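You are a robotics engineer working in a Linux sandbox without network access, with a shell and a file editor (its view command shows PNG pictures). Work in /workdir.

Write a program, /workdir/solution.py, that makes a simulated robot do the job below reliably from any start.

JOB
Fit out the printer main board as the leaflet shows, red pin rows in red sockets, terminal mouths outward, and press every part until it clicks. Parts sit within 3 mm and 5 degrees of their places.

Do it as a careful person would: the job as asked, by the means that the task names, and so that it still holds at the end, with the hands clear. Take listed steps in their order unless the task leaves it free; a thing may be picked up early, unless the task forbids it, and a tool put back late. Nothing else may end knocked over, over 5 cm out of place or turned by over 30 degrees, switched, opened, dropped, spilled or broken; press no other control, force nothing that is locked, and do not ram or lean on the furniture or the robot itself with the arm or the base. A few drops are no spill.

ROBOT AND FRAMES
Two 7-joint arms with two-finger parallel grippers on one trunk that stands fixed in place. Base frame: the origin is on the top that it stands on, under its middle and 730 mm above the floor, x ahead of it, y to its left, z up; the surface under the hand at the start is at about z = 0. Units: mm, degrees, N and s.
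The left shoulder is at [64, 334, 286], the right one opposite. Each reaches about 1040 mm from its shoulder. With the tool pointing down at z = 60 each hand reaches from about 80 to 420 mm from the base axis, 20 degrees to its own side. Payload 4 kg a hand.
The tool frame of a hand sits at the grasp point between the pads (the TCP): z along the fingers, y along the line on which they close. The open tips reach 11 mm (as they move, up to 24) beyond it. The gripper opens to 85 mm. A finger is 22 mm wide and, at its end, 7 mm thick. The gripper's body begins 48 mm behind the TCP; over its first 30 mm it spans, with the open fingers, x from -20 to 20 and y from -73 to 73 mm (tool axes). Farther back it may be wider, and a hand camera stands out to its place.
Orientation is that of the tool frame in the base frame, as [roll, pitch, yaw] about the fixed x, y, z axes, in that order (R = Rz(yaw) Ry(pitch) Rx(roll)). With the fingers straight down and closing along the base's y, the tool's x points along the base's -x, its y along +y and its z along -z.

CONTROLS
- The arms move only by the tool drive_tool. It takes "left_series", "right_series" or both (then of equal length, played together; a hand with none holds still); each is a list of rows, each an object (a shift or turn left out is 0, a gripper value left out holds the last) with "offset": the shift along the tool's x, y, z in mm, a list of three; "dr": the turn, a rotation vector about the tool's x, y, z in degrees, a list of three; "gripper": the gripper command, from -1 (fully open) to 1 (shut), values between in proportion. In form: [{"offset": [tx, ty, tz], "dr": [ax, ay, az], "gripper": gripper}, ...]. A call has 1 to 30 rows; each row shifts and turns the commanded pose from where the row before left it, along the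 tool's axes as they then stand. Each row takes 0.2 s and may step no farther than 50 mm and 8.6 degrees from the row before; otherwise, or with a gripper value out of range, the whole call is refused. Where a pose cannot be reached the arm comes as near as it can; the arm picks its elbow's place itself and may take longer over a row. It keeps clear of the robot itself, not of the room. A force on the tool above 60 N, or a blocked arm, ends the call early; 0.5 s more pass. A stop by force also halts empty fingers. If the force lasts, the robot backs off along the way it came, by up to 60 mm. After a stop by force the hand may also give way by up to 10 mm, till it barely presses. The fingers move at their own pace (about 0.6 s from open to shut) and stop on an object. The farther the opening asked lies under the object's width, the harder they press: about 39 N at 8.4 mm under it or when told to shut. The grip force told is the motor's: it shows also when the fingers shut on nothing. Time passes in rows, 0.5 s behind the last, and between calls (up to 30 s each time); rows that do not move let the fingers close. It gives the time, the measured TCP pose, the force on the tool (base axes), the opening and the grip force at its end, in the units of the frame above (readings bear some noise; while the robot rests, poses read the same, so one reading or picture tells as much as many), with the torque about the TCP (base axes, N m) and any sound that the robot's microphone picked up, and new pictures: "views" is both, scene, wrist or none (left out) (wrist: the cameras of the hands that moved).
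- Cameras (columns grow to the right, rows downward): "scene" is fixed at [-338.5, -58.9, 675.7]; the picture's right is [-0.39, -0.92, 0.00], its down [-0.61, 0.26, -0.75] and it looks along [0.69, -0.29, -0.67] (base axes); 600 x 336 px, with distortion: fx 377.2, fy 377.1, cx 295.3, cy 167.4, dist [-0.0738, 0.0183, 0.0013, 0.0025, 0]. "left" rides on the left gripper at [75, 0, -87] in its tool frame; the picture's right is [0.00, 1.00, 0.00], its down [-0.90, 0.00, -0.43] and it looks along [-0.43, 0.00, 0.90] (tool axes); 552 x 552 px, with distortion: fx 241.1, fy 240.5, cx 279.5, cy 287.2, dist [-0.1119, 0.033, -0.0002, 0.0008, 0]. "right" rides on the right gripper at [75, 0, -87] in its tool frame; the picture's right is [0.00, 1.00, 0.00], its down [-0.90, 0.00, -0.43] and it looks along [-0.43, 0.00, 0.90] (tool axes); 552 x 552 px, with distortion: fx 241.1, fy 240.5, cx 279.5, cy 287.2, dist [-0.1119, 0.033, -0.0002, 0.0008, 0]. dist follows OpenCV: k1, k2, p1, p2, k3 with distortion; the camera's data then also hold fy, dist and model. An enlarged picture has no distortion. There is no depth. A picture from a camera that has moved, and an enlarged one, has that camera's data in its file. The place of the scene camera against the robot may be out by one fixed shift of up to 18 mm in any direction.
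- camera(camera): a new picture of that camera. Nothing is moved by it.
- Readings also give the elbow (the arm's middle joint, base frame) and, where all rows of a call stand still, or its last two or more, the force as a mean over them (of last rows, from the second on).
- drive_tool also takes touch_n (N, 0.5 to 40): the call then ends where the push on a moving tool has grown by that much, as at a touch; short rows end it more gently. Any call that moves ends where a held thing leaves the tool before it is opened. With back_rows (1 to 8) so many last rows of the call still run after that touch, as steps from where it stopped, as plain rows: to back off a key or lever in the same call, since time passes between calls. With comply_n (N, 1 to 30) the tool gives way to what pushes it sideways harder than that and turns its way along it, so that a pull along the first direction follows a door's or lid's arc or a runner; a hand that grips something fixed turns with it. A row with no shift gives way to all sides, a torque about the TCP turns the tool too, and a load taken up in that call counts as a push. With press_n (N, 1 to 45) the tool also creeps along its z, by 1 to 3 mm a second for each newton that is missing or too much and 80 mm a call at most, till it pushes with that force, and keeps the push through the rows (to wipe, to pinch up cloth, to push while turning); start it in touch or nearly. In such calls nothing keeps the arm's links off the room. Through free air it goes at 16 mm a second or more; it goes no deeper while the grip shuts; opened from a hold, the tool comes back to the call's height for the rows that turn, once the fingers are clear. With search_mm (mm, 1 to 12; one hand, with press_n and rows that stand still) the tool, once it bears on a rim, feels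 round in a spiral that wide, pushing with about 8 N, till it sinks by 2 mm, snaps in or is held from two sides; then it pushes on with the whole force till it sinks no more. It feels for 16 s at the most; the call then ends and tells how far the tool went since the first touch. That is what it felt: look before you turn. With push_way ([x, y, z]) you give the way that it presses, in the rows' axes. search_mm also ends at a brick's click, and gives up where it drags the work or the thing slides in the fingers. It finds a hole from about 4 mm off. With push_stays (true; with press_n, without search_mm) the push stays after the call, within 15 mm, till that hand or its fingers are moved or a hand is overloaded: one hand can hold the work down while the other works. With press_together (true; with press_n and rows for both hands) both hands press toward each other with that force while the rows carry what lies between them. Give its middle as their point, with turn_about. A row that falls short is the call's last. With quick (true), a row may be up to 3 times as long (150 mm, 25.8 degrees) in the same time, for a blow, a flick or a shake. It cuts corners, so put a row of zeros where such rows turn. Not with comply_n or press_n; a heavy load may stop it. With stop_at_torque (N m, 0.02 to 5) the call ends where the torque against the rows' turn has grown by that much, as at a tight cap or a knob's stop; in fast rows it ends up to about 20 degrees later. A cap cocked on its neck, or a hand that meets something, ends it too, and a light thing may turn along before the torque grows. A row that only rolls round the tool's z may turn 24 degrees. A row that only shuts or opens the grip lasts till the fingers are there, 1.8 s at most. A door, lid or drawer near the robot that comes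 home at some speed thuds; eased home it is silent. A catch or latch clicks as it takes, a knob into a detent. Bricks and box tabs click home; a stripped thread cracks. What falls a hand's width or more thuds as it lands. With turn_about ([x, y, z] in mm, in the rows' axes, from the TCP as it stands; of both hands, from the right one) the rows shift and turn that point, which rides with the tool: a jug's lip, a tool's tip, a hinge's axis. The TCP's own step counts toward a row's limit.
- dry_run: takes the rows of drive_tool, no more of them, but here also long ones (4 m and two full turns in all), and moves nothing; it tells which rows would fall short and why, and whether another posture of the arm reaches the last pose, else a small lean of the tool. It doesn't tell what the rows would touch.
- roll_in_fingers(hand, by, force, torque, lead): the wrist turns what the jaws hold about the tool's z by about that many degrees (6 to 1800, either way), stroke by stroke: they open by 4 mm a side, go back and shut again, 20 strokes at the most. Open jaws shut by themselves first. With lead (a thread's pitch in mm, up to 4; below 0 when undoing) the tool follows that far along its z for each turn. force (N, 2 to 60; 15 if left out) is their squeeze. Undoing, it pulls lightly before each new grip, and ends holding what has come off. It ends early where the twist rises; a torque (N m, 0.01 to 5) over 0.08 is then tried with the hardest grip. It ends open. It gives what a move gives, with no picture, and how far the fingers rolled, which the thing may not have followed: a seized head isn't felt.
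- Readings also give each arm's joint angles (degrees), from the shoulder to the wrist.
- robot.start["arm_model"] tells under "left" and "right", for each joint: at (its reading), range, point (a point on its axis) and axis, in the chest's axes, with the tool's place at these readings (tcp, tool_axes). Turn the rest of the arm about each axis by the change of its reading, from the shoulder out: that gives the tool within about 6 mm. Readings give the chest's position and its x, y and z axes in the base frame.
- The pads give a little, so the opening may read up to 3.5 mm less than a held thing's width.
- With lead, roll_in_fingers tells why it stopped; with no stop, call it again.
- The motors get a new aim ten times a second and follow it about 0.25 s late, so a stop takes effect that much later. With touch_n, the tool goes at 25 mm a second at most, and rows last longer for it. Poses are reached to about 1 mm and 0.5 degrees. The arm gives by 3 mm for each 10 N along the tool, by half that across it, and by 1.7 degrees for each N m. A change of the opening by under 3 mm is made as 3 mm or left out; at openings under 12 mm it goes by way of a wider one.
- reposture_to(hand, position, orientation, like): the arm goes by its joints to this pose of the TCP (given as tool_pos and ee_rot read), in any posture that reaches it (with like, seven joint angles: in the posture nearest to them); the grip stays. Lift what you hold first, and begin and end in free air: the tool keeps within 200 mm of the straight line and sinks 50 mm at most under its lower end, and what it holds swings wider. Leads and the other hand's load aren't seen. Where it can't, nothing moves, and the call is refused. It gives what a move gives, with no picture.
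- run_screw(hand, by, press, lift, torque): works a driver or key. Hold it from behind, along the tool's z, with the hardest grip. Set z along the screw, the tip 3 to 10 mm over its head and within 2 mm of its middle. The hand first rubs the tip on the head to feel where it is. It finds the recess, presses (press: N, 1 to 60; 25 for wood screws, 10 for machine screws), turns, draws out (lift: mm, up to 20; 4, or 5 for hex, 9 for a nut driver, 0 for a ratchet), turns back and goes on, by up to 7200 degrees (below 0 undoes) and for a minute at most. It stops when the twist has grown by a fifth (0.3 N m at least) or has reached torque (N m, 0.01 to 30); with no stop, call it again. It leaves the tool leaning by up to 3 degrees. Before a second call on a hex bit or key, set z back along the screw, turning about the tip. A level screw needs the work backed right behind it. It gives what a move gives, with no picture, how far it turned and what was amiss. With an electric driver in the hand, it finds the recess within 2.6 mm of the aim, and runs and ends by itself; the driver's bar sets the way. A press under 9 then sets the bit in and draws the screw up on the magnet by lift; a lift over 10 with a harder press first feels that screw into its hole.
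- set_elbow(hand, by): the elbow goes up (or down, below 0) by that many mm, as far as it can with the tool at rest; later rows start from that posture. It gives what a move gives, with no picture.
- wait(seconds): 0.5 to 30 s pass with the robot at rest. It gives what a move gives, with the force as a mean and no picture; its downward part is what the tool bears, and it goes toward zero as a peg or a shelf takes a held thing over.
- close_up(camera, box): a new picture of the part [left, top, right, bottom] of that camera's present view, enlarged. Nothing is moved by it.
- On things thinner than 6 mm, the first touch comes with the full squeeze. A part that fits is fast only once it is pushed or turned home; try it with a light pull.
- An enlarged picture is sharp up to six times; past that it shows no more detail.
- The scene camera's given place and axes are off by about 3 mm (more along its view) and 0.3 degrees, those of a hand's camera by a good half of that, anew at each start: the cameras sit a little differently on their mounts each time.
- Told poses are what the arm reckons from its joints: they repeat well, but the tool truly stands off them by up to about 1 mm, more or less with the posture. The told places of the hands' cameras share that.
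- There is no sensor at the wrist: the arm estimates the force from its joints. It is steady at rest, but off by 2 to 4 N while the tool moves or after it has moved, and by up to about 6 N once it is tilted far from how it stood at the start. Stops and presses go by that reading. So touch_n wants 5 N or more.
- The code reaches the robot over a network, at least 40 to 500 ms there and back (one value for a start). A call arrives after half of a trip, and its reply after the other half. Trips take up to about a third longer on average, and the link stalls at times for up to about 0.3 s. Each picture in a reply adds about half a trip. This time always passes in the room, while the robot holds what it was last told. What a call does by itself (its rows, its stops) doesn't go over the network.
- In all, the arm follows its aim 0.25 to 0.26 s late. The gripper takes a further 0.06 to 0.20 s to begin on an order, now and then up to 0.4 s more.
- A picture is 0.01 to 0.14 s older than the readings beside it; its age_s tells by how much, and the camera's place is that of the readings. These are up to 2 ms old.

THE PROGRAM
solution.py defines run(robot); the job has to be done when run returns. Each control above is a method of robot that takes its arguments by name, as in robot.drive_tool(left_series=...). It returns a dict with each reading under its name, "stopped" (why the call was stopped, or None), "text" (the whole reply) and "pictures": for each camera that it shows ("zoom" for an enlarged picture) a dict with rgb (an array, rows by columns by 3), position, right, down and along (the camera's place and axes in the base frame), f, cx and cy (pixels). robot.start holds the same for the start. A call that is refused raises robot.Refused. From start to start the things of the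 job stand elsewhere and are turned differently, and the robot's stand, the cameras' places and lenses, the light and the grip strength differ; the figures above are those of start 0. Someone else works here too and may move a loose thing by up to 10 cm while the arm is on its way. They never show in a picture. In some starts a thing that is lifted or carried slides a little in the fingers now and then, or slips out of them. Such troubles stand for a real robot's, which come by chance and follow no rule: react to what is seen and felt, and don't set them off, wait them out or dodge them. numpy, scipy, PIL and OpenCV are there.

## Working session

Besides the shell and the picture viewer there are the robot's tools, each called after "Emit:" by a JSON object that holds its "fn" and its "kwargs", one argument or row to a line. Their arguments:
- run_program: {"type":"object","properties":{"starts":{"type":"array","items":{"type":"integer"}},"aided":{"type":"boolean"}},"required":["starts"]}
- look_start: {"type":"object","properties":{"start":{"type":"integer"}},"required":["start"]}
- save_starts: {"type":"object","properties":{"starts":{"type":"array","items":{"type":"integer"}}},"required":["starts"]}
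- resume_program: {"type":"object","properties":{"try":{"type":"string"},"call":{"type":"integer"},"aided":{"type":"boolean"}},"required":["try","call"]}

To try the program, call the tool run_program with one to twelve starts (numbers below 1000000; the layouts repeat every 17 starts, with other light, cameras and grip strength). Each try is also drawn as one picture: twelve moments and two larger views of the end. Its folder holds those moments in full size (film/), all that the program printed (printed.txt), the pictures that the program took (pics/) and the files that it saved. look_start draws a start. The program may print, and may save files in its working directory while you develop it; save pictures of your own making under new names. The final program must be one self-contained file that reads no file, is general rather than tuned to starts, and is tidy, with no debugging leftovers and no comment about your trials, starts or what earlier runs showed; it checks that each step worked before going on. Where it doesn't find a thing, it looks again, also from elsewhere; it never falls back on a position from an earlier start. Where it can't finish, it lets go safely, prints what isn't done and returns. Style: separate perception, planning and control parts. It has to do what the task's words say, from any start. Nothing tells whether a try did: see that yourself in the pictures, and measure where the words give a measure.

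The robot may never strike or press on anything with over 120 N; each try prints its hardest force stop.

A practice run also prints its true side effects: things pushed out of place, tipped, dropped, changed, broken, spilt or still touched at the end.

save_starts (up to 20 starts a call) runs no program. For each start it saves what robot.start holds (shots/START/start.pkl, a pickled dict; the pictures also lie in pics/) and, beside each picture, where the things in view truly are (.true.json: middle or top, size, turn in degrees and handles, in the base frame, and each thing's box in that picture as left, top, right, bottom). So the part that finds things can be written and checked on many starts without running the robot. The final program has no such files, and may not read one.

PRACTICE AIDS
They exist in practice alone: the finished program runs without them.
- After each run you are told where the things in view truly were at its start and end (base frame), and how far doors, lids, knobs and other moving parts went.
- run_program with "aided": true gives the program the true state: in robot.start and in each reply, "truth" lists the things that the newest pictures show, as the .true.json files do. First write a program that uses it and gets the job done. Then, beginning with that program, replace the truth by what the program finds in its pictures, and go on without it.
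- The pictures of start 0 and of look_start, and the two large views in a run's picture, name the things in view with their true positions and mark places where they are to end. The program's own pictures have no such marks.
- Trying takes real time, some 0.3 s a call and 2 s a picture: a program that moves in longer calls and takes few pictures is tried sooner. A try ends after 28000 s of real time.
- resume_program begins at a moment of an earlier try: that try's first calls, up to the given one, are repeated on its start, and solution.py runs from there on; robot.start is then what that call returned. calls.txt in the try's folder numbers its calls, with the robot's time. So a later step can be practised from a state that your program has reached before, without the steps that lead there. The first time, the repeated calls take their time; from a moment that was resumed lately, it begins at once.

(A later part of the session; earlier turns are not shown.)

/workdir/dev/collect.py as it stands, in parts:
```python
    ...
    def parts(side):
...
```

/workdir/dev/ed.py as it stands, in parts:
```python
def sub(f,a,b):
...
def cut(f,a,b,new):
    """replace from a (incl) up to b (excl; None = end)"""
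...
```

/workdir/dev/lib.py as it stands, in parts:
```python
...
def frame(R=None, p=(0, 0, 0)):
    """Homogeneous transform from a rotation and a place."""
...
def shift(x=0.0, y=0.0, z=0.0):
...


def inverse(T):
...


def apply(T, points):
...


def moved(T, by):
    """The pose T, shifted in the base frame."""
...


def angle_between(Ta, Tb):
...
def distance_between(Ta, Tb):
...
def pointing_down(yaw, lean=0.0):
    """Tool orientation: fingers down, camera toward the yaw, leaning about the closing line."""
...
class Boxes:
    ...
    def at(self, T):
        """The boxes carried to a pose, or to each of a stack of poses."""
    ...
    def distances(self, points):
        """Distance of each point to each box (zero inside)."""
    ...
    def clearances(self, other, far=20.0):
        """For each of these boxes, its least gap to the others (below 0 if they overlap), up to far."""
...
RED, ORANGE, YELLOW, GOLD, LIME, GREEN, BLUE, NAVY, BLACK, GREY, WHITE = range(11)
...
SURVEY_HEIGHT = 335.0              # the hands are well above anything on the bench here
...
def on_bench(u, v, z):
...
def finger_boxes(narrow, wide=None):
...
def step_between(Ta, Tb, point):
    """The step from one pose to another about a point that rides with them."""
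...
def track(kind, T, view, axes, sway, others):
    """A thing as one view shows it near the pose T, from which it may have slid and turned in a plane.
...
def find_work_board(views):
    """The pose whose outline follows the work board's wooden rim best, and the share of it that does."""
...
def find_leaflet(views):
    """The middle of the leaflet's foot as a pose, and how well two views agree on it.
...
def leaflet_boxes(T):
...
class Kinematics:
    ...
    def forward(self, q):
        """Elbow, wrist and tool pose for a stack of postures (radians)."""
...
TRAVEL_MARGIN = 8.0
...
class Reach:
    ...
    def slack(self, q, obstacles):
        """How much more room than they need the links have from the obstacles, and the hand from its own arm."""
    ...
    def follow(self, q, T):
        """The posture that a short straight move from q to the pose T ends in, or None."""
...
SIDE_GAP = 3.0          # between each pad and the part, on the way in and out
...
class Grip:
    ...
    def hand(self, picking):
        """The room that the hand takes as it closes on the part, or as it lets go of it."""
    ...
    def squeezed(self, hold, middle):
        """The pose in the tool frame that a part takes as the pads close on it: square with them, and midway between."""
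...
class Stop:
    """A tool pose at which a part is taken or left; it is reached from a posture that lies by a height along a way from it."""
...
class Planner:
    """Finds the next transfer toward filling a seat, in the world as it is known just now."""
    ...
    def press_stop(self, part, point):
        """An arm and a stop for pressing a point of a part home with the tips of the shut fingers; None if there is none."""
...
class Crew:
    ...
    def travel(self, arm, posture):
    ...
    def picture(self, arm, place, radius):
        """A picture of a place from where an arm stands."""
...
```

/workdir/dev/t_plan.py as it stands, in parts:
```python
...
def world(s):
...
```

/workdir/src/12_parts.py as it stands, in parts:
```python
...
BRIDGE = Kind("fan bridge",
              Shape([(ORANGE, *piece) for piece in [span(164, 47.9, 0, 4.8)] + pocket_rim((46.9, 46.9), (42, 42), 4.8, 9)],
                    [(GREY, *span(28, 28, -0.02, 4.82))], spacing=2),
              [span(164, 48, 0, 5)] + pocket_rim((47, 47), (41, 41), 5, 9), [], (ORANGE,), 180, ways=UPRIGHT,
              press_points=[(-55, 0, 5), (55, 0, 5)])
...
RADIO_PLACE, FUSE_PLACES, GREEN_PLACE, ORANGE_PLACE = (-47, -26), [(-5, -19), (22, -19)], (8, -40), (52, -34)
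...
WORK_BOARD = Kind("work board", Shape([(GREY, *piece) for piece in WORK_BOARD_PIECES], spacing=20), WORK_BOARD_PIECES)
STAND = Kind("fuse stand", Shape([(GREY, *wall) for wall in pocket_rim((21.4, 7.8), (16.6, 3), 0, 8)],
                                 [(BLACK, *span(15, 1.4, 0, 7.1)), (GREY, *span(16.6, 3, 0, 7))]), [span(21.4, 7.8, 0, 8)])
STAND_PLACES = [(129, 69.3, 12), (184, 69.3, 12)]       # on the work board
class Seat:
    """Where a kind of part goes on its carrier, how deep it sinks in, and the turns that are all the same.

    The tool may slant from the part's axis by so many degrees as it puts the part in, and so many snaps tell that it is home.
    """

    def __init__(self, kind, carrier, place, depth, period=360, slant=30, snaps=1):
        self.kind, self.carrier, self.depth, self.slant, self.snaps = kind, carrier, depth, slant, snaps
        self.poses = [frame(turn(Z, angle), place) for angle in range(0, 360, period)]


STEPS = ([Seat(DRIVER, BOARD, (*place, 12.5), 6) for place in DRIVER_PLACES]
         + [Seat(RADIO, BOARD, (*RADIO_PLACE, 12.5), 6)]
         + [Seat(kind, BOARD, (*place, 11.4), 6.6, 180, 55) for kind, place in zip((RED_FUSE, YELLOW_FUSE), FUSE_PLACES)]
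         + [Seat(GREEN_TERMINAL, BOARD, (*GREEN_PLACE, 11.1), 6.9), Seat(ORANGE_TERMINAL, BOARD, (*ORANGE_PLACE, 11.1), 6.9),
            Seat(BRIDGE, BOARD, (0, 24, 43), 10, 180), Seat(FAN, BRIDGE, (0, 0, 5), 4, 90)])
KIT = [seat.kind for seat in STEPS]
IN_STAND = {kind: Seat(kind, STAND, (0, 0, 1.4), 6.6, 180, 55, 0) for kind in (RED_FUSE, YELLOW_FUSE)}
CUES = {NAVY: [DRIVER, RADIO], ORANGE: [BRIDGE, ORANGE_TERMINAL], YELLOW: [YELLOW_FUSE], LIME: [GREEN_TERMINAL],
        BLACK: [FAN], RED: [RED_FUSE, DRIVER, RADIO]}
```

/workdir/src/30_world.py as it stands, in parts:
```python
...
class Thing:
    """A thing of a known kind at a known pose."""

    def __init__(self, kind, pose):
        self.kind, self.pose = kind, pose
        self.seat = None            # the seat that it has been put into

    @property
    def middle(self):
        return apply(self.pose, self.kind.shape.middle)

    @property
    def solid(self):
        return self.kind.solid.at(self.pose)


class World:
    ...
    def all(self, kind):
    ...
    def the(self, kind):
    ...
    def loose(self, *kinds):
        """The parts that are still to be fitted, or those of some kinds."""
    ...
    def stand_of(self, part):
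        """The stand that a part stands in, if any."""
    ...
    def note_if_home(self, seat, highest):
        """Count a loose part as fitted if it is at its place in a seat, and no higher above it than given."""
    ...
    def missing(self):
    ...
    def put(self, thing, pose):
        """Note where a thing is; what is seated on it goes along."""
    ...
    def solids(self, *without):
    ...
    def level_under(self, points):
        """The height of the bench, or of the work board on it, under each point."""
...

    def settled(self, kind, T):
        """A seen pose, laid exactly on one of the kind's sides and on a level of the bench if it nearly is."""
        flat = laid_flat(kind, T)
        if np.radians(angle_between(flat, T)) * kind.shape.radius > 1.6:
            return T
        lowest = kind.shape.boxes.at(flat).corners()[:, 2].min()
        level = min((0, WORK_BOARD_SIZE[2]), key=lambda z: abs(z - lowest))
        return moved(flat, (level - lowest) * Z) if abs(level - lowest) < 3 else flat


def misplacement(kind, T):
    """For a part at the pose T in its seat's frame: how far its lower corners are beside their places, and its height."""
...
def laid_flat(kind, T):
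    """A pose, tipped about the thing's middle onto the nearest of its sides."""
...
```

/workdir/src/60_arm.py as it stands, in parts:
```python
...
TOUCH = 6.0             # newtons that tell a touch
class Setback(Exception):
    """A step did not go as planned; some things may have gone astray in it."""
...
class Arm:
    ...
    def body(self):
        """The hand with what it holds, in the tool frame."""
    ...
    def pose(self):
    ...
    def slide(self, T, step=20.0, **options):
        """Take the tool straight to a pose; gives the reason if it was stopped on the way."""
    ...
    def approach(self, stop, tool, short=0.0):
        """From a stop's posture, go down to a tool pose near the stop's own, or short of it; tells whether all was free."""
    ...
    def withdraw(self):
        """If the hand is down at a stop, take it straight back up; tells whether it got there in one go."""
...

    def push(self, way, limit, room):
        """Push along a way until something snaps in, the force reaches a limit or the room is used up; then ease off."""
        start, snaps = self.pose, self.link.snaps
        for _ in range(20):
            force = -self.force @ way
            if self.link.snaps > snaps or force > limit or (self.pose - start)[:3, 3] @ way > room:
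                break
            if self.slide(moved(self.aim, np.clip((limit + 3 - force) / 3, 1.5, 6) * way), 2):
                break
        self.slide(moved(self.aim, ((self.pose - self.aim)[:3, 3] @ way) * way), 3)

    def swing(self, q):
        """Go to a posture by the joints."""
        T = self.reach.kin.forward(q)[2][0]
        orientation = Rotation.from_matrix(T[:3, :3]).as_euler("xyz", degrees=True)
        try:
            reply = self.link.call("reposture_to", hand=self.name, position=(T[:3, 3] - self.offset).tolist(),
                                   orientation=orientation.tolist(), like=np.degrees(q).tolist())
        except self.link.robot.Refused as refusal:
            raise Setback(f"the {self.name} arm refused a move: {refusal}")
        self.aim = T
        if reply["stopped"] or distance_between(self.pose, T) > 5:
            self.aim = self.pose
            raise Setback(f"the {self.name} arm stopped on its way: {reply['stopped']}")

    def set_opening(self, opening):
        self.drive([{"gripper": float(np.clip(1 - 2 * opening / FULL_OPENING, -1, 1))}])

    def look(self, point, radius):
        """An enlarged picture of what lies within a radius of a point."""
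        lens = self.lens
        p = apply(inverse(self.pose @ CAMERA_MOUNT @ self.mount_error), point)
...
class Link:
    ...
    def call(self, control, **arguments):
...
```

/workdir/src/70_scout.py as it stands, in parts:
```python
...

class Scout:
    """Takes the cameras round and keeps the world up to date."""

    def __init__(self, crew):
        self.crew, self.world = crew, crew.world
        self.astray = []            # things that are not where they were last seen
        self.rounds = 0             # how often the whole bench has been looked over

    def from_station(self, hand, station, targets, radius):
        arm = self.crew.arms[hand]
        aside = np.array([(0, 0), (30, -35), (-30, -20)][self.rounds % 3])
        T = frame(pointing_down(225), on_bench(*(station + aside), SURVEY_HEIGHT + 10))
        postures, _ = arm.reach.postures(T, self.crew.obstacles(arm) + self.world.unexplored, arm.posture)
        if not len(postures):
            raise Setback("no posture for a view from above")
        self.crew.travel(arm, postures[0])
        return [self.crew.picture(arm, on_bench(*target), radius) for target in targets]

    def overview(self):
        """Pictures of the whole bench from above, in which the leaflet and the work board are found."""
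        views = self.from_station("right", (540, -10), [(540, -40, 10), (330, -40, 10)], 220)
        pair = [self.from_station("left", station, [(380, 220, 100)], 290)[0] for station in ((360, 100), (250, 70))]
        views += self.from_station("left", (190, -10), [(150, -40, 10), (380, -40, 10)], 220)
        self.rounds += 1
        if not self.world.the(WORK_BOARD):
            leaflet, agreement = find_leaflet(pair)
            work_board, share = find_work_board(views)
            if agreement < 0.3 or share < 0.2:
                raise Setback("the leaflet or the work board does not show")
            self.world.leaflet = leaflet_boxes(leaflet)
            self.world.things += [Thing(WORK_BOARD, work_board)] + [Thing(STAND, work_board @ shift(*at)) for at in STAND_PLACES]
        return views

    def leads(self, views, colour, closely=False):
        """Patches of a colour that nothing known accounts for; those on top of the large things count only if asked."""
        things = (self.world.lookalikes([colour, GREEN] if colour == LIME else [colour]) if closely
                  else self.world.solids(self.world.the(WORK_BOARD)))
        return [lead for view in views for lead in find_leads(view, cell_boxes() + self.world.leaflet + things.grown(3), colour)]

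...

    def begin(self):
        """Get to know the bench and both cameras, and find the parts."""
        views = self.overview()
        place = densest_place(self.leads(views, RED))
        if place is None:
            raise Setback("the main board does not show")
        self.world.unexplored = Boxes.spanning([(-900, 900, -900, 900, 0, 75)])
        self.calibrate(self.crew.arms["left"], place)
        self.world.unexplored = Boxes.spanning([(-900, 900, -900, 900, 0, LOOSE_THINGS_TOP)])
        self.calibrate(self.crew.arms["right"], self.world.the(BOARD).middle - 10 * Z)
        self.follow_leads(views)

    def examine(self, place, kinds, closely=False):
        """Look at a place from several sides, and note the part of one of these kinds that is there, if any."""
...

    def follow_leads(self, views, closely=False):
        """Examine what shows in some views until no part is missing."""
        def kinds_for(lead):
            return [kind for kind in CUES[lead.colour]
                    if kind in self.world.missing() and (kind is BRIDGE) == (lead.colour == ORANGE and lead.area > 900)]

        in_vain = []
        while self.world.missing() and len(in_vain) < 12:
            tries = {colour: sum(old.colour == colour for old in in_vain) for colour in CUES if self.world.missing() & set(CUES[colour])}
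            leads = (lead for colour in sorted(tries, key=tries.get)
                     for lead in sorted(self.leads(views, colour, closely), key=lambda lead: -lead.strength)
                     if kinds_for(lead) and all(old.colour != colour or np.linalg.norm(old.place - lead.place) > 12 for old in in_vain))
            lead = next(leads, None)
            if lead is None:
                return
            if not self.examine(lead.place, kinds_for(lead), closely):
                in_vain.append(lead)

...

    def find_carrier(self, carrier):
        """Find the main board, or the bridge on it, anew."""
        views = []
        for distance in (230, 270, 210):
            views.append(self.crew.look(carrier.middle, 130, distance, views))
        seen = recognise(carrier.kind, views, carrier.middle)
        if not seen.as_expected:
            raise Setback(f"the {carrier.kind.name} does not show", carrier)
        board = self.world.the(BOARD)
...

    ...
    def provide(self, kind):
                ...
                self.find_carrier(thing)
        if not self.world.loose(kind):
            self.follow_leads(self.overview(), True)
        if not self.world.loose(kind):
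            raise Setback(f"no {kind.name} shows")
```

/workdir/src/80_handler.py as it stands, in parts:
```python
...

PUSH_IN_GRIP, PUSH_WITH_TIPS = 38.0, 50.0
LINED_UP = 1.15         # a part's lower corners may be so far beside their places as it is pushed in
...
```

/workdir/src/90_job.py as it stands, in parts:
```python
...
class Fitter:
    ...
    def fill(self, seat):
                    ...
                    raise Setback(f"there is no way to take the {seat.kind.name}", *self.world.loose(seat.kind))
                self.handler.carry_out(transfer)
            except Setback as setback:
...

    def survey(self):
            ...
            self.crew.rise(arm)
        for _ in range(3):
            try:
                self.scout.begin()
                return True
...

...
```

```bash
cd /workdir/dev; export OMP_NUM_THREADS=1; cat > e2.py <<'E'
from ed import *
cut('60_arm.py','    def push(self','    def set_opening','''    def push(self, way, limit, room):
        """Push along a way until something snaps in, the force reaches a limit or the room is used up; then ease off."""
        start, snaps = self.pose, self.link.snaps
        for _ in range(20):
            force = -self.force @ way
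            if self.link.snaps > snaps or force > limit or (self.pose - start)[:3, 3] @ way > room:
                break
            if self.slide(moved(self.aim, np.clip((limit + 3 - force) / 3, 1.5, 5) * way), 2):
                break
        self.slide(moved(self.aim, ((self.pose - self.aim)[:3, 3] @ way) * way), 3)

    def swing(self, q, halvings=3):
        """Go to a posture by the joints; where the robot refuses that in one go, by halves."""
        T = self.reach.kin.forward(q)[2][0]
        orientation = Rotation.from_matrix(T[:3, :3]).as_euler("xyz", degrees=True)
        try:
            reply = self.link.call("reposture_to", hand=self.name, position=(T[:3, 3] - self.offset).tolist(),
                                   orientation=orientation.tolist(), like=np.degrees(q).tolist())
        except self.link.robot.Refused:
            reply = None
        if reply is None and halvings:
            for goal in ((self.posture + q) / 2, q):
                self.swing(goal, halvings - 1)
            return
        stopped = reply["stopped"] if reply else self.slide(T)
        self.aim = T
        if stopped or distance_between(self.pose, T) > 5:
            self.aim = self.pose
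            raise Setback(f"the {self.name} arm did not get to where it should")

''')
sub('60_arm.py','''    @property
    def force(self):''','''    @property
    def has_hold(self):
        """Whether something keeps the fingers apart, once they have been shut."""
        return self.opening > 1.5

    @property
    def force(self):''')
sub('12_parts.py','''    The tool may slant from the part's axis by so many degrees as it puts the part in, and so many snaps tell that it is home.
    """

    def __init__(self, kind, carrier, place, depth, period=360, slant=30, snaps=1):
        self.kind, self.carrier, self.depth, self.slant, self.snaps = kind, carrier, depth, slant, snaps''','''    The tool may slant from the part's axis by so many degrees as it puts the part in. Most parts slide in freely until
    they are nearly home; a tight seat resists from its mouth on.
    """

    def __init__(self, kind, carrier, place, depth, period=360, slant=30, tight=False):
        self.kind, self.carrier, self.depth, self.slant, self.tight = kind, carrier, depth, slant, tight''')
sub('12_parts.py',"(*RADIO_PLACE, 12.5), 6)]","(*RADIO_PLACE, 12.5), 6, tight=True)]")
sub('12_parts.py',"(*place, 11.4), 6.6, 180, 55) for","(*place, 11.4), 6.6, 180, 55, True) for")
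sub('12_parts.py',"6.6, 180, 55, 0) for","6.6, 180, 55) for")
sub('30_world.py','''    def settled(self, kind, T):''','''    def fallen(self, kind, T):
        """The pose in which a part comes to lie that is let go of at the pose T."""
        flat = laid_flat(kind, T)
        corners = kind.shape.boxes.at(flat).corners()
        return moved(flat, (self.level_under(corners.mean(axis=0)) - corners[:, 2].min()) * Z)

    def settled(self, kind, T):''')
cut('80_handler.py','PUSH_IN_GRIP, PUSH_WITH_TIPS =',None,'''PUSH_ON_RIM, PUSH_IN_GRIP, PUSH_WITH_TIPS = 13.0, 46.0, 50.0
NUDGES = ((0, 0), (0, 0), (-0.9, 0), (0.9, 0), (0, -0.9), (0, 0.9))     # across the seat, for one try after another
# how far things are commonly off: in mm along three axes, and by how many degrees they are tipped and turned
ON_BENCH, IN_FINGERS, IN_SEAT = (2, 2, 0.6, 1, 4), (0.6, 1.2, 0.5, 1, 1), (1, 1, 2, 2, 2)


class Handler:
    """Carries out transfers, and checks each of their steps."""

    def __init__(self, crew):
        self.crew, self.world, self.link = crew, crew.world, crew.link

    def carry_out(self, transfer, regrip):
        """Carry out a transfer. If asked, a part that has slid in the fingers is left to be taken anew."""
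        arm, passed = transfer.arm, [transfer.pick.posture]
        self.come_to(transfer)
        try:
            self.take(transfer)
            for q in transfer.way:
                arm.swing(q)
                passed.append(q)
            if transfer.seat:
                self.insert(transfer, regrip)
            else:
                self.set_down(transfer)
        except Setback as setback:
            arm.withdraw()
            if arm.held:
                self.put_back(transfer, passed)
            raise Setback(str(setback), *setback.astray, transfer.part)

    def sight(self, thing, T, view, axes, sway):
        others = self.world.solids(thing, self.world.the(WORK_BOARD))
        others = others[others.distances(apply(T, thing.kind.shape.middle))[0] < thing.kind.shape.radius + 60]
        return track(thing.kind, T, view, axes, sway, others)

    def confirm(self, thing, view):
        """Refresh the pose of a thing that lies still."""
        seen = self.sight(thing, thing.pose, view, np.eye(3), (2, 2, 0.3, 0.05, 2) if thing.kind is STAND else ON_BENCH)
        if not seen.as_expected:
            raise Setback(f"the {thing.kind.name} is not where it was", thing)
        self.world.put(thing, seen.pose)

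    def look_at(self, arm, thing):
        self.confirm(thing, self.crew.picture(arm, thing.middle, thing.kind.shape.radius + 14))

    def measure_hold(self, arm, view):
        """Refresh the pose in which the fingers hold their part; tells whether it has slid."""
        seen = self.sight(arm.held, view.tool @ arm.grasp, view, view.tool[:3, [2, 0, 1]], IN_FINGERS)
        if not (arm.has_hold and seen.as_expected):
            raise Setback(f"the {arm.held.kind.name} is not in the fingers as it should be")
        arm.hold, arm.held.pose = inverse(view.tool) @ seen.pose, seen.pose
        step = step_between(arm.grasp, arm.hold, arm.held.kind.shape.middle)
        slid = np.linalg.norm(step[:3]) > 1.8 or angle_between(arm.grasp, arm.hold) > 5
        if slid:
            arm.grasp = arm.hold
        return slid

    def check_room(self, transfer, tool):
        """Hand and arm have to fit in at the put also if the part has slid in the fingers."""
        arm = transfer.arm
        q, obstacles = arm.reach.follow(arm.posture, tool), self.crew.obstacles(arm, transfer.part)
        if (q is None or arm.reach.slack(q[None], obstacles)[0] < -TRAVEL_MARGIN
                or transfer.grip.hand(False).at(tool).clearances(obstacles).min() < -1.2):
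            raise Setback(f"there is no room to put the {transfer.part.kind.name} as it is held")

    def come_to(self, transfer):
        """Bring the hand above the part, opened just enough, and see that the part is still there."""
        arm, opening = transfer.arm, transfer.grip.opening
        if arm.opening > opening + 3:
            arm.set_opening(opening)
        self.crew.travel(arm, transfer.pick.posture)
        if abs(arm.opening - opening) > 1:
            arm.set_opening(opening)
        self.look_at(arm, transfer.part)

    def take(self, transfer):
        arm, part, grip = transfer.arm, transfer.part, transfer.grip
        tool = part.pose @ grip.tool
        arm.approach(transfer.pick, tool)
        if distance_between(arm.pose, tool) > 3:
            raise Setback(f"something is in the way to the {part.kind.name}")
        arm.set_opening(0)
        if not arm.has_hold or arm.opening > grip.width + 2.5 or grip.square and arm.opening < grip.width - 4.5:
            arm.set_opening(grip.opening)
            raise Setback(f"the fingers did not close on the {part.kind.name}")
        arm.held, arm.grasp = part, grip.squeezed(inverse(arm.pose) @ part.pose, part.kind.shape.middle)
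        arm.hold = arm.grasp
        if not arm.withdraw():
            raise Setback(f"the {part.kind.name} did not come up with the fingers")

    def let_go(self, arm):
        """Open the fingers, wide of all of the part if there is room for that, and take them up."""
        part, arm.held = arm.held, None
        part.pose = arm.pose @ arm.hold
        narrow = arm.opening + 2 * SIDE_GAP + 1
        wide = max(2 * np.abs(part.kind.solid.at(arm.hold).corners()[:, 1]).max() + 2 * SIDE_GAP, narrow)
        roomy = wide < narrow + 10 and finger_boxes(narrow, wide).at(arm.pose).clearances(self.world.obstacles(part)).min() > 0.5
        arm.set_opening(wide if roomy else narrow)
        arm.withdraw()

    def lower(self, arm, stop, tool):
        """Bring the held part down toward a tool pose until it bears on something, and leave it there."""
        if arm.approach(stop, tool, 6):
            arm.slide(moved(arm.aim, -14 * Z), 1, touch_n=TOUCH)
        self.let_go(arm)

    def put_back(self, transfer, passed):
        """After a setback, take the part back the way it came, unless the fingers have lost it."""
        arm = transfer.arm
        arm.set_opening(0)
        if arm.has_hold:
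            with contextlib.suppress(Setback):
                for q in reversed(passed):
                    if np.abs(q - arm.posture).max() > np.radians(3):
                        arm.swing(q)
                self.lower(arm, transfer.pick, transfer.pick.tool)
        if arm.held:
            self.leave(arm)

    def leave(self, arm):
        """Leave whatever the fingers hold on what lies below them."""
        arm.set_opening(0)
        if arm.has_hold:
            depth = arm.body().at(arm.aim).corners()[:, 2].min()
            arm.stop = Stop(moved(arm.aim, -depth * Z), Z, depth, arm.posture, 0)
            arm.slide(moved(arm.aim, -(depth + 8) * Z), 3, touch_n=TOUCH)
        self.let_go(arm)

    def set_down(self, transfer):
        arm, part, tool = transfer.arm, transfer.part, transfer.put.tool
        if transfer.grip.square:
            part.pose = arm.pose @ arm.hold
            if self.measure_hold(arm, self.crew.picture(arm, part.middle, part.kind.shape.radius + 12)):
                tool = transfer.goal @ inverse(arm.hold)
                self.check_room(transfer, tool)
        self.lower(arm, transfer.put, tool)
        part.pose = self.world.fallen(part.kind, part.pose)
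        self.look_at(arm, part)

    def picture_at_seat(self, arm, place, part, carrier):
        return self.crew.picture(arm, place, max(part.kind.shape.radius + 20, min(carrier.kind.shape.radius, 55)))

    def line_up(self, transfer, place, regrip):
        """See the held part and its carrier in one picture; gives the tool pose that has the part at a place on it."""
        arm, part, carrier = transfer.arm, transfer.part, transfer.carrier
        part.pose = arm.pose @ arm.hold
        view = self.picture_at_seat(arm, (part.middle + apply(carrier.pose, place[:3, 3])) / 2, part, carrier)
        if self.measure_hold(arm, view) and regrip:
            raise Setback(f"the {part.kind.name} has slid in the fingers")
        self.confirm(carrier, view)
        tool = carrier.pose @ place @ inverse(arm.hold)
        self.check_room(transfer, tool)
        return tool

    def enter(self, transfer, place, regrip):
        """Bring the held part down into its seat, and push it home if the grip can do that.

        A part that has gone in some way is never pulled back, since it would lift its carrier.
        """
        arm, seat, way, snaps = transfer.arm, transfer.seat, transfer.put.way, self.link.snaps

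        def height():
            return (inverse(transfer.carrier.pose @ place) @ arm.pose @ arm.hold)[2, 3]

        def is_in():
            return self.link.snaps > snaps or height() < seat.depth - 1.3

        for nudge in NUDGES:
            tool = self.line_up(transfer, place @ shift(*nudge), regrip)
            if arm.approach(transfer.put, tool, seat.depth + 12):
                arm.slide(moved(tool, -7 * way), 1, touch_n=TOUCH)
            if not seat.tight and not is_in() and height() < seat.depth + 2.5:
                arm.push(-way, PUSH_ON_RIM, 2)
            if seat in STEPS and self.link.snaps == snaps and height() < seat.depth + (2.5 if seat.tight else -1.3):
                arm.push(-way, PUSH_IN_GRIP, height() + 2.5)
            if not arm.has_hold:
                raise Setback(f"the {seat.kind.name} has slipped out of the fingers")
            if is_in():
                return
            arm.withdraw()
        raise Setback(f"the {seat.kind.name} does not go into its seat")

    def insert(self, transfer, regrip):
        """Put the held part into its seat and see that it snaps home: in the grip, or else under the finger tips."""
        arm, part, seat, carrier = transfer.arm, transfer.part, transfer.seat, transfer.carrier
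        place, snaps = inverse(carrier.pose) @ transfer.goal, self.link.snaps
        self.enter(transfer, place, regrip)
        self.let_go(arm)
        for point in (*part.kind.press_points * 2, None):
            snapped = self.link.snaps > snaps
            if snapped:
                part.pose = carrier.pose @ place
            aside, height = self.inspect(arm, part, carrier, place)
            if snapped or seat not in STEPS or point is None or aside > 2.5 or height > seat.depth:
                break
            arm = self.press(part, point, height)
        if seat in STEPS:
            self.world.note_if_home(seat, 2.5 if snapped else 0.7)
        if not (part.seat or self.world.stand_of(part)):
            raise Setback(f"the {part.kind.name} is not home in its seat")

    def inspect(self, arm, part, carrier, place):
        """How far a part that stands free in its seat is beside its place, and how far above home."""
        on_carrier = inverse(carrier.pose) @ part.pose
        view = self.picture_at_seat(arm, part.middle, part, carrier)
        self.confirm(carrier, view)
        seen = self.sight(part, carrier.pose @ on_carrier, view, carrier.pose[:3, :3], IN_SEAT)
        if not seen.as_expected:
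            raise Setback(f"the {part.kind.name} did not stay in its seat")
        part.pose = seen.pose
        return misplacement(part.kind, inverse(carrier.pose @ place) @ part.pose)

    def press(self, part, point, height):
        """Press a part home with the tips of the shut fingers; gives the arm that did."""
        found = Planner(self.crew, None).press_stop(part, point)
        if not found:
            raise Setback(f"there is no room to press the {part.kind.name}")
        arm, stop = found
        self.crew.travel(arm, stop.posture)
        arm.set_opening(0)
        if arm.approach(stop, stop.tool, 6):
            arm.slide(moved(stop.tool, -8 * stop.way), 1, touch_n=TOUCH)
            arm.push(-stop.way, PUSH_WITH_TIPS, height + 3)
        arm.withdraw()
        arm.set_opening(40)
        return arm
''')
sub('90_job.py',"self.handler.carry_out(transfer)","self.handler.carry_out(transfer, regrip=setbacks < 3)")
cut('70_scout.py','    def from_station(','    def leads(','''    def from_station(self, hand, station, targets, radius):
        arm = self.crew.arms[hand]
        T = frame(pointing_down(225), on_bench(*station, SURVEY_HEIGHT + 10))
        postures, _ = arm.reach.postures(T, self.crew.obstacles(arm) + self.world.unexplored, arm.posture)
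        if not len(postures):
            raise Setback("there is no posture for a view from above")
        self.crew.travel(arm, postures[0])
        return [self.crew.picture(arm, on_bench(*target), radius) for target in targets]

    def overview(self, aside):
        """Pictures of the whole bench from above, in which the leaflet and the work board are found."""
        views = self.from_station("right", aside + (540, -10), [(540, -40, 10), (330, -40, 10)], 220)
        pair = [self.from_station("left", aside + station, [(380, 220, 100)], 290)[0] for station in ((360, 100), (250, 70))]
        views += self.from_station("left", aside + (190, -10), [(150, -40, 10), (380, -40, 10)], 220)
        if not self.world.the(WORK_BOARD):
            leaflet, agreement = find_leaflet(pair)
            work_board, share = find_work_board(views)
            if agreement < 0.3 or share < 0.2:
                raise Setback("the leaflet or the work board does not show")
            self.world.leaflet = leaflet_boxes(leaflet)
            self.world.things += [Thing(WORK_BOARD, work_board)] + [Thing(STAND, work_board @ shift(*at)) for at in STAND_PLACES]
        return views

''')
sub('70_scout.py','''        self.rounds = 0             # how often the whole bench has been looked over
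''','')
sub('70_scout.py','''    def begin(self):
        """Get to know the bench and both cameras, and find the parts."""
        views = self.overview()''','''    def begin(self, aside):
        """Get to know the bench and both cameras, and find the parts; the first views are taken aside by so much."""
        views = self.overview(np.array(aside))''')
sub('90_job.py','''        for _ in range(3):
            try:
                self.scout.begin()''','''        for aside in ((0, 0), (-20, 20), (-30, -10)):
            try:
                self.scout.begin(aside)''')
cut('70_scout.py','    def follow_leads(','    def find_carrier','''    def follow_leads(self, views, closely=False, in_vain=()):
        """Examine what shows in some views until no part is missing; gives the leads that came to nothing."""
        def kinds_for(lead):
            return [kind for kind in CUES[lead.colour]
                    if kind in self.world.missing() and (kind is BRIDGE) == (lead.colour == ORANGE and lead.area > 900)]

        in_vain, most = list(in_vain), len(in_vain) + 3 * len(views)
        while self.world.missing() and len(in_vain) < most:
            tries = {colour: sum(old.colour == colour for old in in_vain) for colour in CUES if self.world.missing() & set(CUES[colour])}
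            leads = (lead for colour in sorted(tries, key=tries.get)
                     for lead in sorted(self.leads(views, colour, closely), key=lambda lead: -lead.strength)
                     if kinds_for(lead) and all(old.colour != colour or np.linalg.norm(old.place - lead.place) > 12 for old in in_vain))
            lead = next(leads, None)
            if lead is None:
                break
            if not self.examine(lead.place, kinds_for(lead), closely):
                in_vain.append(lead)
        return in_vain

    def search(self, kind, places, slant):
        """Look over one place after another until no part of a kind is missing."""
        in_vain = []
        for place in places:
            if kind in self.world.missing():
                with contextlib.suppress(Setback):
                    in_vain = self.follow_leads([self.crew.look(place, 160, 280, slant=slant)], True, in_vain)

    def find_part(self, part):
        """Look for a part where it went astray, and around there."""
        place = np.append(part.middle[:2], min(part.middle[2], 30))
        self.search(part.kind, [place], 10)
        if part.kind in self.world.missing():
            self.examine(place, [part.kind], True)
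        self.search(part.kind, sorted(BENCH_PLACES, key=lambda other: np.linalg.norm(other - place))[:4], 15)

''')
sub('70_scout.py','''        if not self.world.loose(kind):
            self.follow_leads(self.overview(), True)
''','''        for slant in (10, 35):
            if not self.world.loose(kind):
                self.search(kind, BENCH_PLACES, slant)
''')
sub('70_scout.py','class Scout:','''BENCH_PLACES = [on_bench(u, v, 15) for v, way in ((120, 1), (-110, -1)) for u in range(110, 700, 170)[::way]]


class Scout:''')
E
python3 e2.py && python3 build.py; cat pl_a.txt | cut -c1-250
```

```text
0 yellow t87 l w19 s82 4>-2 [228  77] c29.8 p1/79 2s | t87 r w19 s23 64>-23 stand c19.9 p0/-1 5s | t0 l w5 s8 8>7 board c3.7 p3/120 1s
0 transfers 21 time 51 worst 14
1 transfers 26 time 27 worst 4
2 yellow orange terminal t90 l ROUGH tl0 w22 s90 -12>-12 [513 -28] c43.2 p1/80 1s | NONE [(array([ 458., -134.,    2.]), 87)]
2 transfers 23 time 25 worst 5
3 steppe t102 l ROUGH tl0 w26 s99 12>12 [152  78] c35.8 p2/90 1s | t107 l w15 s112 5>5 [153  -5] c22.5 p1/81 1s | t107 l w15 s60 -47>54 [143  22] c14.1 p2/90 1s | t0 l w13 s0 -0>0 board c2.6 p2/120 0s
3 transfers 26 time 25 worst 3
4 steppe t104 l ROUGH tl-0 w30 s107 12>12 [102  92] c36.3 p1/80 1s | t104 l w13 s45 59>-45 [151  86] c14.1 p4/198 2s | t0 l w13 s0 -0>0 board c2.9 p2/120 0s
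4 red fu t87 r ROUGH tl0 w20 s87 0>0 [546   8] c35.7 p1/78 1s | t87 r w19 s30 57>-30 board c11.7 p4/139 1s
4 transfers 25 time 41 worst 17
5 steppe t107 l ROUGH tl-0 w28 s104 36>36 [113  27] c35.4 p1/142 3s | t107 l w15 s98 -10>-10 [152  15] c22.1 p1/82 1s | t107 l w15 s60 -47>54 [161  20] c13.5 p3/120 2s | t0 l w13 s0 -0>0 board c2.6 p2/120 0s
```

```bash
cd /workdir; ls; ls src dev; wc -l src/*.py; cat dev/go.py; cat dev/pl_a.txt | tail -60
```

```text
dev
pics
runs
shots
solution.py
src
start0
v
dev:
__pycache__
a.txt
b.txt
b3_0.pkl
b3_7.pkl
board.pkl
board2.pkl
build.py
cal.pkl
cal_0.pkl
cal_8.pkl
cat0.py
collect.py
dbg.py
dim2.py
dim_bridge.pkl
dim_driver.pkl
dim_fan.pkl
dim_green.pkl
dim_orange.pkl
dim_radio.pkl
dim_red.pkl
dim_yellow.pkl
dims.py
e1.py
e2.py
ed.py
explore.py
fake.py
go.py
go0.sh
kp.py
lib.py
loc_0.pkl
loc_8.pkl
log.py
m_board.py
m_board2.py
m_board3.py
m_parts.py
m_parts2.py
mkworld.py
o.png
pl_a.txt
poses.pkl
probe1.py
rep0.py
see0.py
sheet.py
src_bak1
src_bak2
src_bak3
st.py
t1.py
t10.py
t11.py
t12.py
t13.py
t14.py
t15.py
t16.py
t17.py
t18.py
t19.py
t2.py
t20.py
t21.py
t22.py
t3.py
t4.py
t5.py
t6.py
t7.py
t8.py
t9.py
t_board.py
t_col.py
t_leads.py
t_leaf.py
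t_park.py
t_plan.py
t_surv.py
tr.py
util.py
vw.py
worlds

src:
00_head.py
05_boxes.py
07_shape.py
10_robot.py
12_parts.py
20_view.py
25_fit.py
27_find.py
30_world.py
40_kin.py
45_motion.py
47_sight.py
50_grips.py
55_plan.py
60_arm.py
65_crew.py
70_scout.py
80_handler.py
90_job.py
    95 src/00_head.py
    88 src/05_boxes.py
    79 src/07_shape.py
    67 src/10_robot.py
   134 src/12_parts.py
    99 src/20_view.py
   306 src/25_fit.py
   230 src/27_find.py
   119 src/30_world.py
    70 src/40_kin.py
   189 src/45_motion.py
    50 src/47_sight.py
   182 src/50_grips.py
   300 src/55_plan.py
   173 src/60_arm.py
    74 src/65_crew.py
   157 src/70_scout.py
   233 src/80_handler.py
    77 src/90_job.py
  2722 total
"""dev runner: the real program with logging"""
import sys; sys.path.insert(0,'/workdir/dev')
from log import *
from t_plan import desc
import copy,traceback
def which(robot):
    for n in range(17):
        s=pickle.load(open(f'/workdir/shots/{n}/start.pkl','rb'))
        if np.allclose(s['left_tool_pos'],robot.start['left_tool_pos'],atol=0.3) and np.allclose(s['right_tool_pos'],robot.start['right_tool_pos'],atol=0.3): return n
def slim(v):
    v=copy.copy(v); v.__dict__.pop('smooth',None); v.rgb=cv2.imencode('.jpg',v.rgb,[1,97])[1]; return v
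def go(robot,plans={},go_on=True):
    f=Fitter(robot); s=which(robot); c=f.crew; steps=STEPS
    if s in plans:
        w,c=restore(robot,s); f.world,f.crew=w,c; f.scout,f.handler=Scout(c),Handler(c); steps=[STEPS[i] for i in plans[s]]
        f.survey=lambda:[c.rise(a) for a in c.arms.values()]
    tr=Trace(c); tap=Tap(c.link); keep=open('keep.pkl','wb')
    def dump(*x): pickle.dump((tr.n,)+x,keep); keep.flush()
    track0,rec0,mis0,next0,fill0,init0=lib.track,lib.recognise,lib.misplacement,Planner.next_transfer,f.fill,Setback.__init__
    def track(kind,T,view,axes,sway,others):
        r=track0(kind,T,view,axes,sway,others); dump('track',kind.name,T,slim(view),axes,sway,others,r.pose,r.match,r.support)
        tr.say('track',kind.name,'m %.2f s %.2f'%(r.match,r.support),'' if r.as_expected else 'FAIL','step',pose6(inverse(T)@r.pose),tap.err(kind,r.pose) if kind is not STAND else ''); return r
    def rec(kind,views,place,others=Boxes()):
        r=rec0(kind,views,place,others); dump('rec',kind.name,place,[slim(v) for v in views],others,r.pose,r.match,r.support)
        tr.say('rec',kind.name,len(views),bench(place),'m %.2f s %.2f'%(r.match,r.support),r.clear,tap.err(kind,r.pose)); return r
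    def mis(kind,T):
        r=mis0(kind,T)
        if r[0]<15 and abs(r[1])<30: tr.say('rel',pose6(T),'aside %.2f'%r[0])
        return r
    def nxt(p):
        t0=time.process_time(); t=next0(p); tr.say('PLAN',p.seat.kind.name,t and t.part.kind.name,t and desc(t),t and bench(t.part.middle),'%.0fs'%(time.process_time()-t0))
        dump('plan',STEPS.index(p.seat),[(x.kind.name,x.pose,x.seat and STEPS.index(x.seat)) for x in f.world.things],f.world.leaflet); return t
    def init(e,m,*a): init0(e,m,*a); tr.say('SETBACK',m)
    lib.track,lib.recognise,lib.misplacement,Planner.next_transfer,Setback.__init__=track,rec,mis,nxt,init
    try:
        if f.survey():
            for seat in steps:
                if seat.carrier is BRIDGE and not f.is_filled(STEPS[-2]): break
                f.fill(seat); tr.say('SEAT',seat.kind.name,f.is_filled(seat))
                if not f.is_filled(seat) and not go_on: break
    except Exception: tr.say(traceback.format_exc()); print(traceback.format_exc()[-600:])
    finally: f.finish()
    print('layout',s,'calls',tr.n,'t %.0f cpu %.0f real %.0f'%(c.link.readings['t'],time.process_time(),time.time()-tr.t0))
0 yellow t87 l w19 s82 4>-2 [228  77] c29.8 p1/79 2s | t87 r w19 s23 64>-23 stand c19.9 p0/-1 5s | t0 l w5 s8 8>7 board c3.7 p3/120 1s
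0 transfers 21 time 51 worst 14
1 transfers 26 time 27 worst 4
2 yellow orange terminal t90 l ROUGH tl0 w22 s90 -12>-12 [513 -28] c43.2 p1/80 1s | NONE [(array([ 458., -134.,    2.]), 87)]
2 transfers 23 time 25 worst 5
3 steppe t102 l ROUGH tl0 w26 s99 12>12 [152  78] c35.8 p2/90 1s | t107 l w15 s112 5>5 [153  -5] c22.5 p1/81 1s | t107 l w15 s60 -47>54 [143  22] c14.1 p2/90 1s | t0 l w13 s0 -0>0 board c2.6 p2/120 0s
3 transfers 26 time 25 worst 3
4 steppe t104 l ROUGH tl-0 w30 s107 12>12 [102  92] c36.3 p1/80 1s | t104 l w13 s45 59>-45 [151  86] c14.1 p4/198 2s | t0 l w13 s0 -0>0 board c2.9 p2/120 0s
4 red fu t87 r ROUGH tl0 w20 s87 0>0 [546   8] c35.7 p1/78 1s | t87 r w19 s30 57>-30 board c11.7 p4/139 1s
4 transfers 25 time 41 worst 17
5 steppe t107 l ROUGH tl-0 w28 s104 36>36 [113  27] c35.4 p1/142 3s | t107 l w15 s98 -10>-10 [152  15] c22.1 p1/82 1s | t107 l w15 s60 -47>54 [161  20] c13.5 p3/120 2s | t0 l w13 s0 -0>0 board c2.6 p2/120 0s
5 transfers 25 time 27 worst 3
6 transfers 21 time 17 worst 2
```

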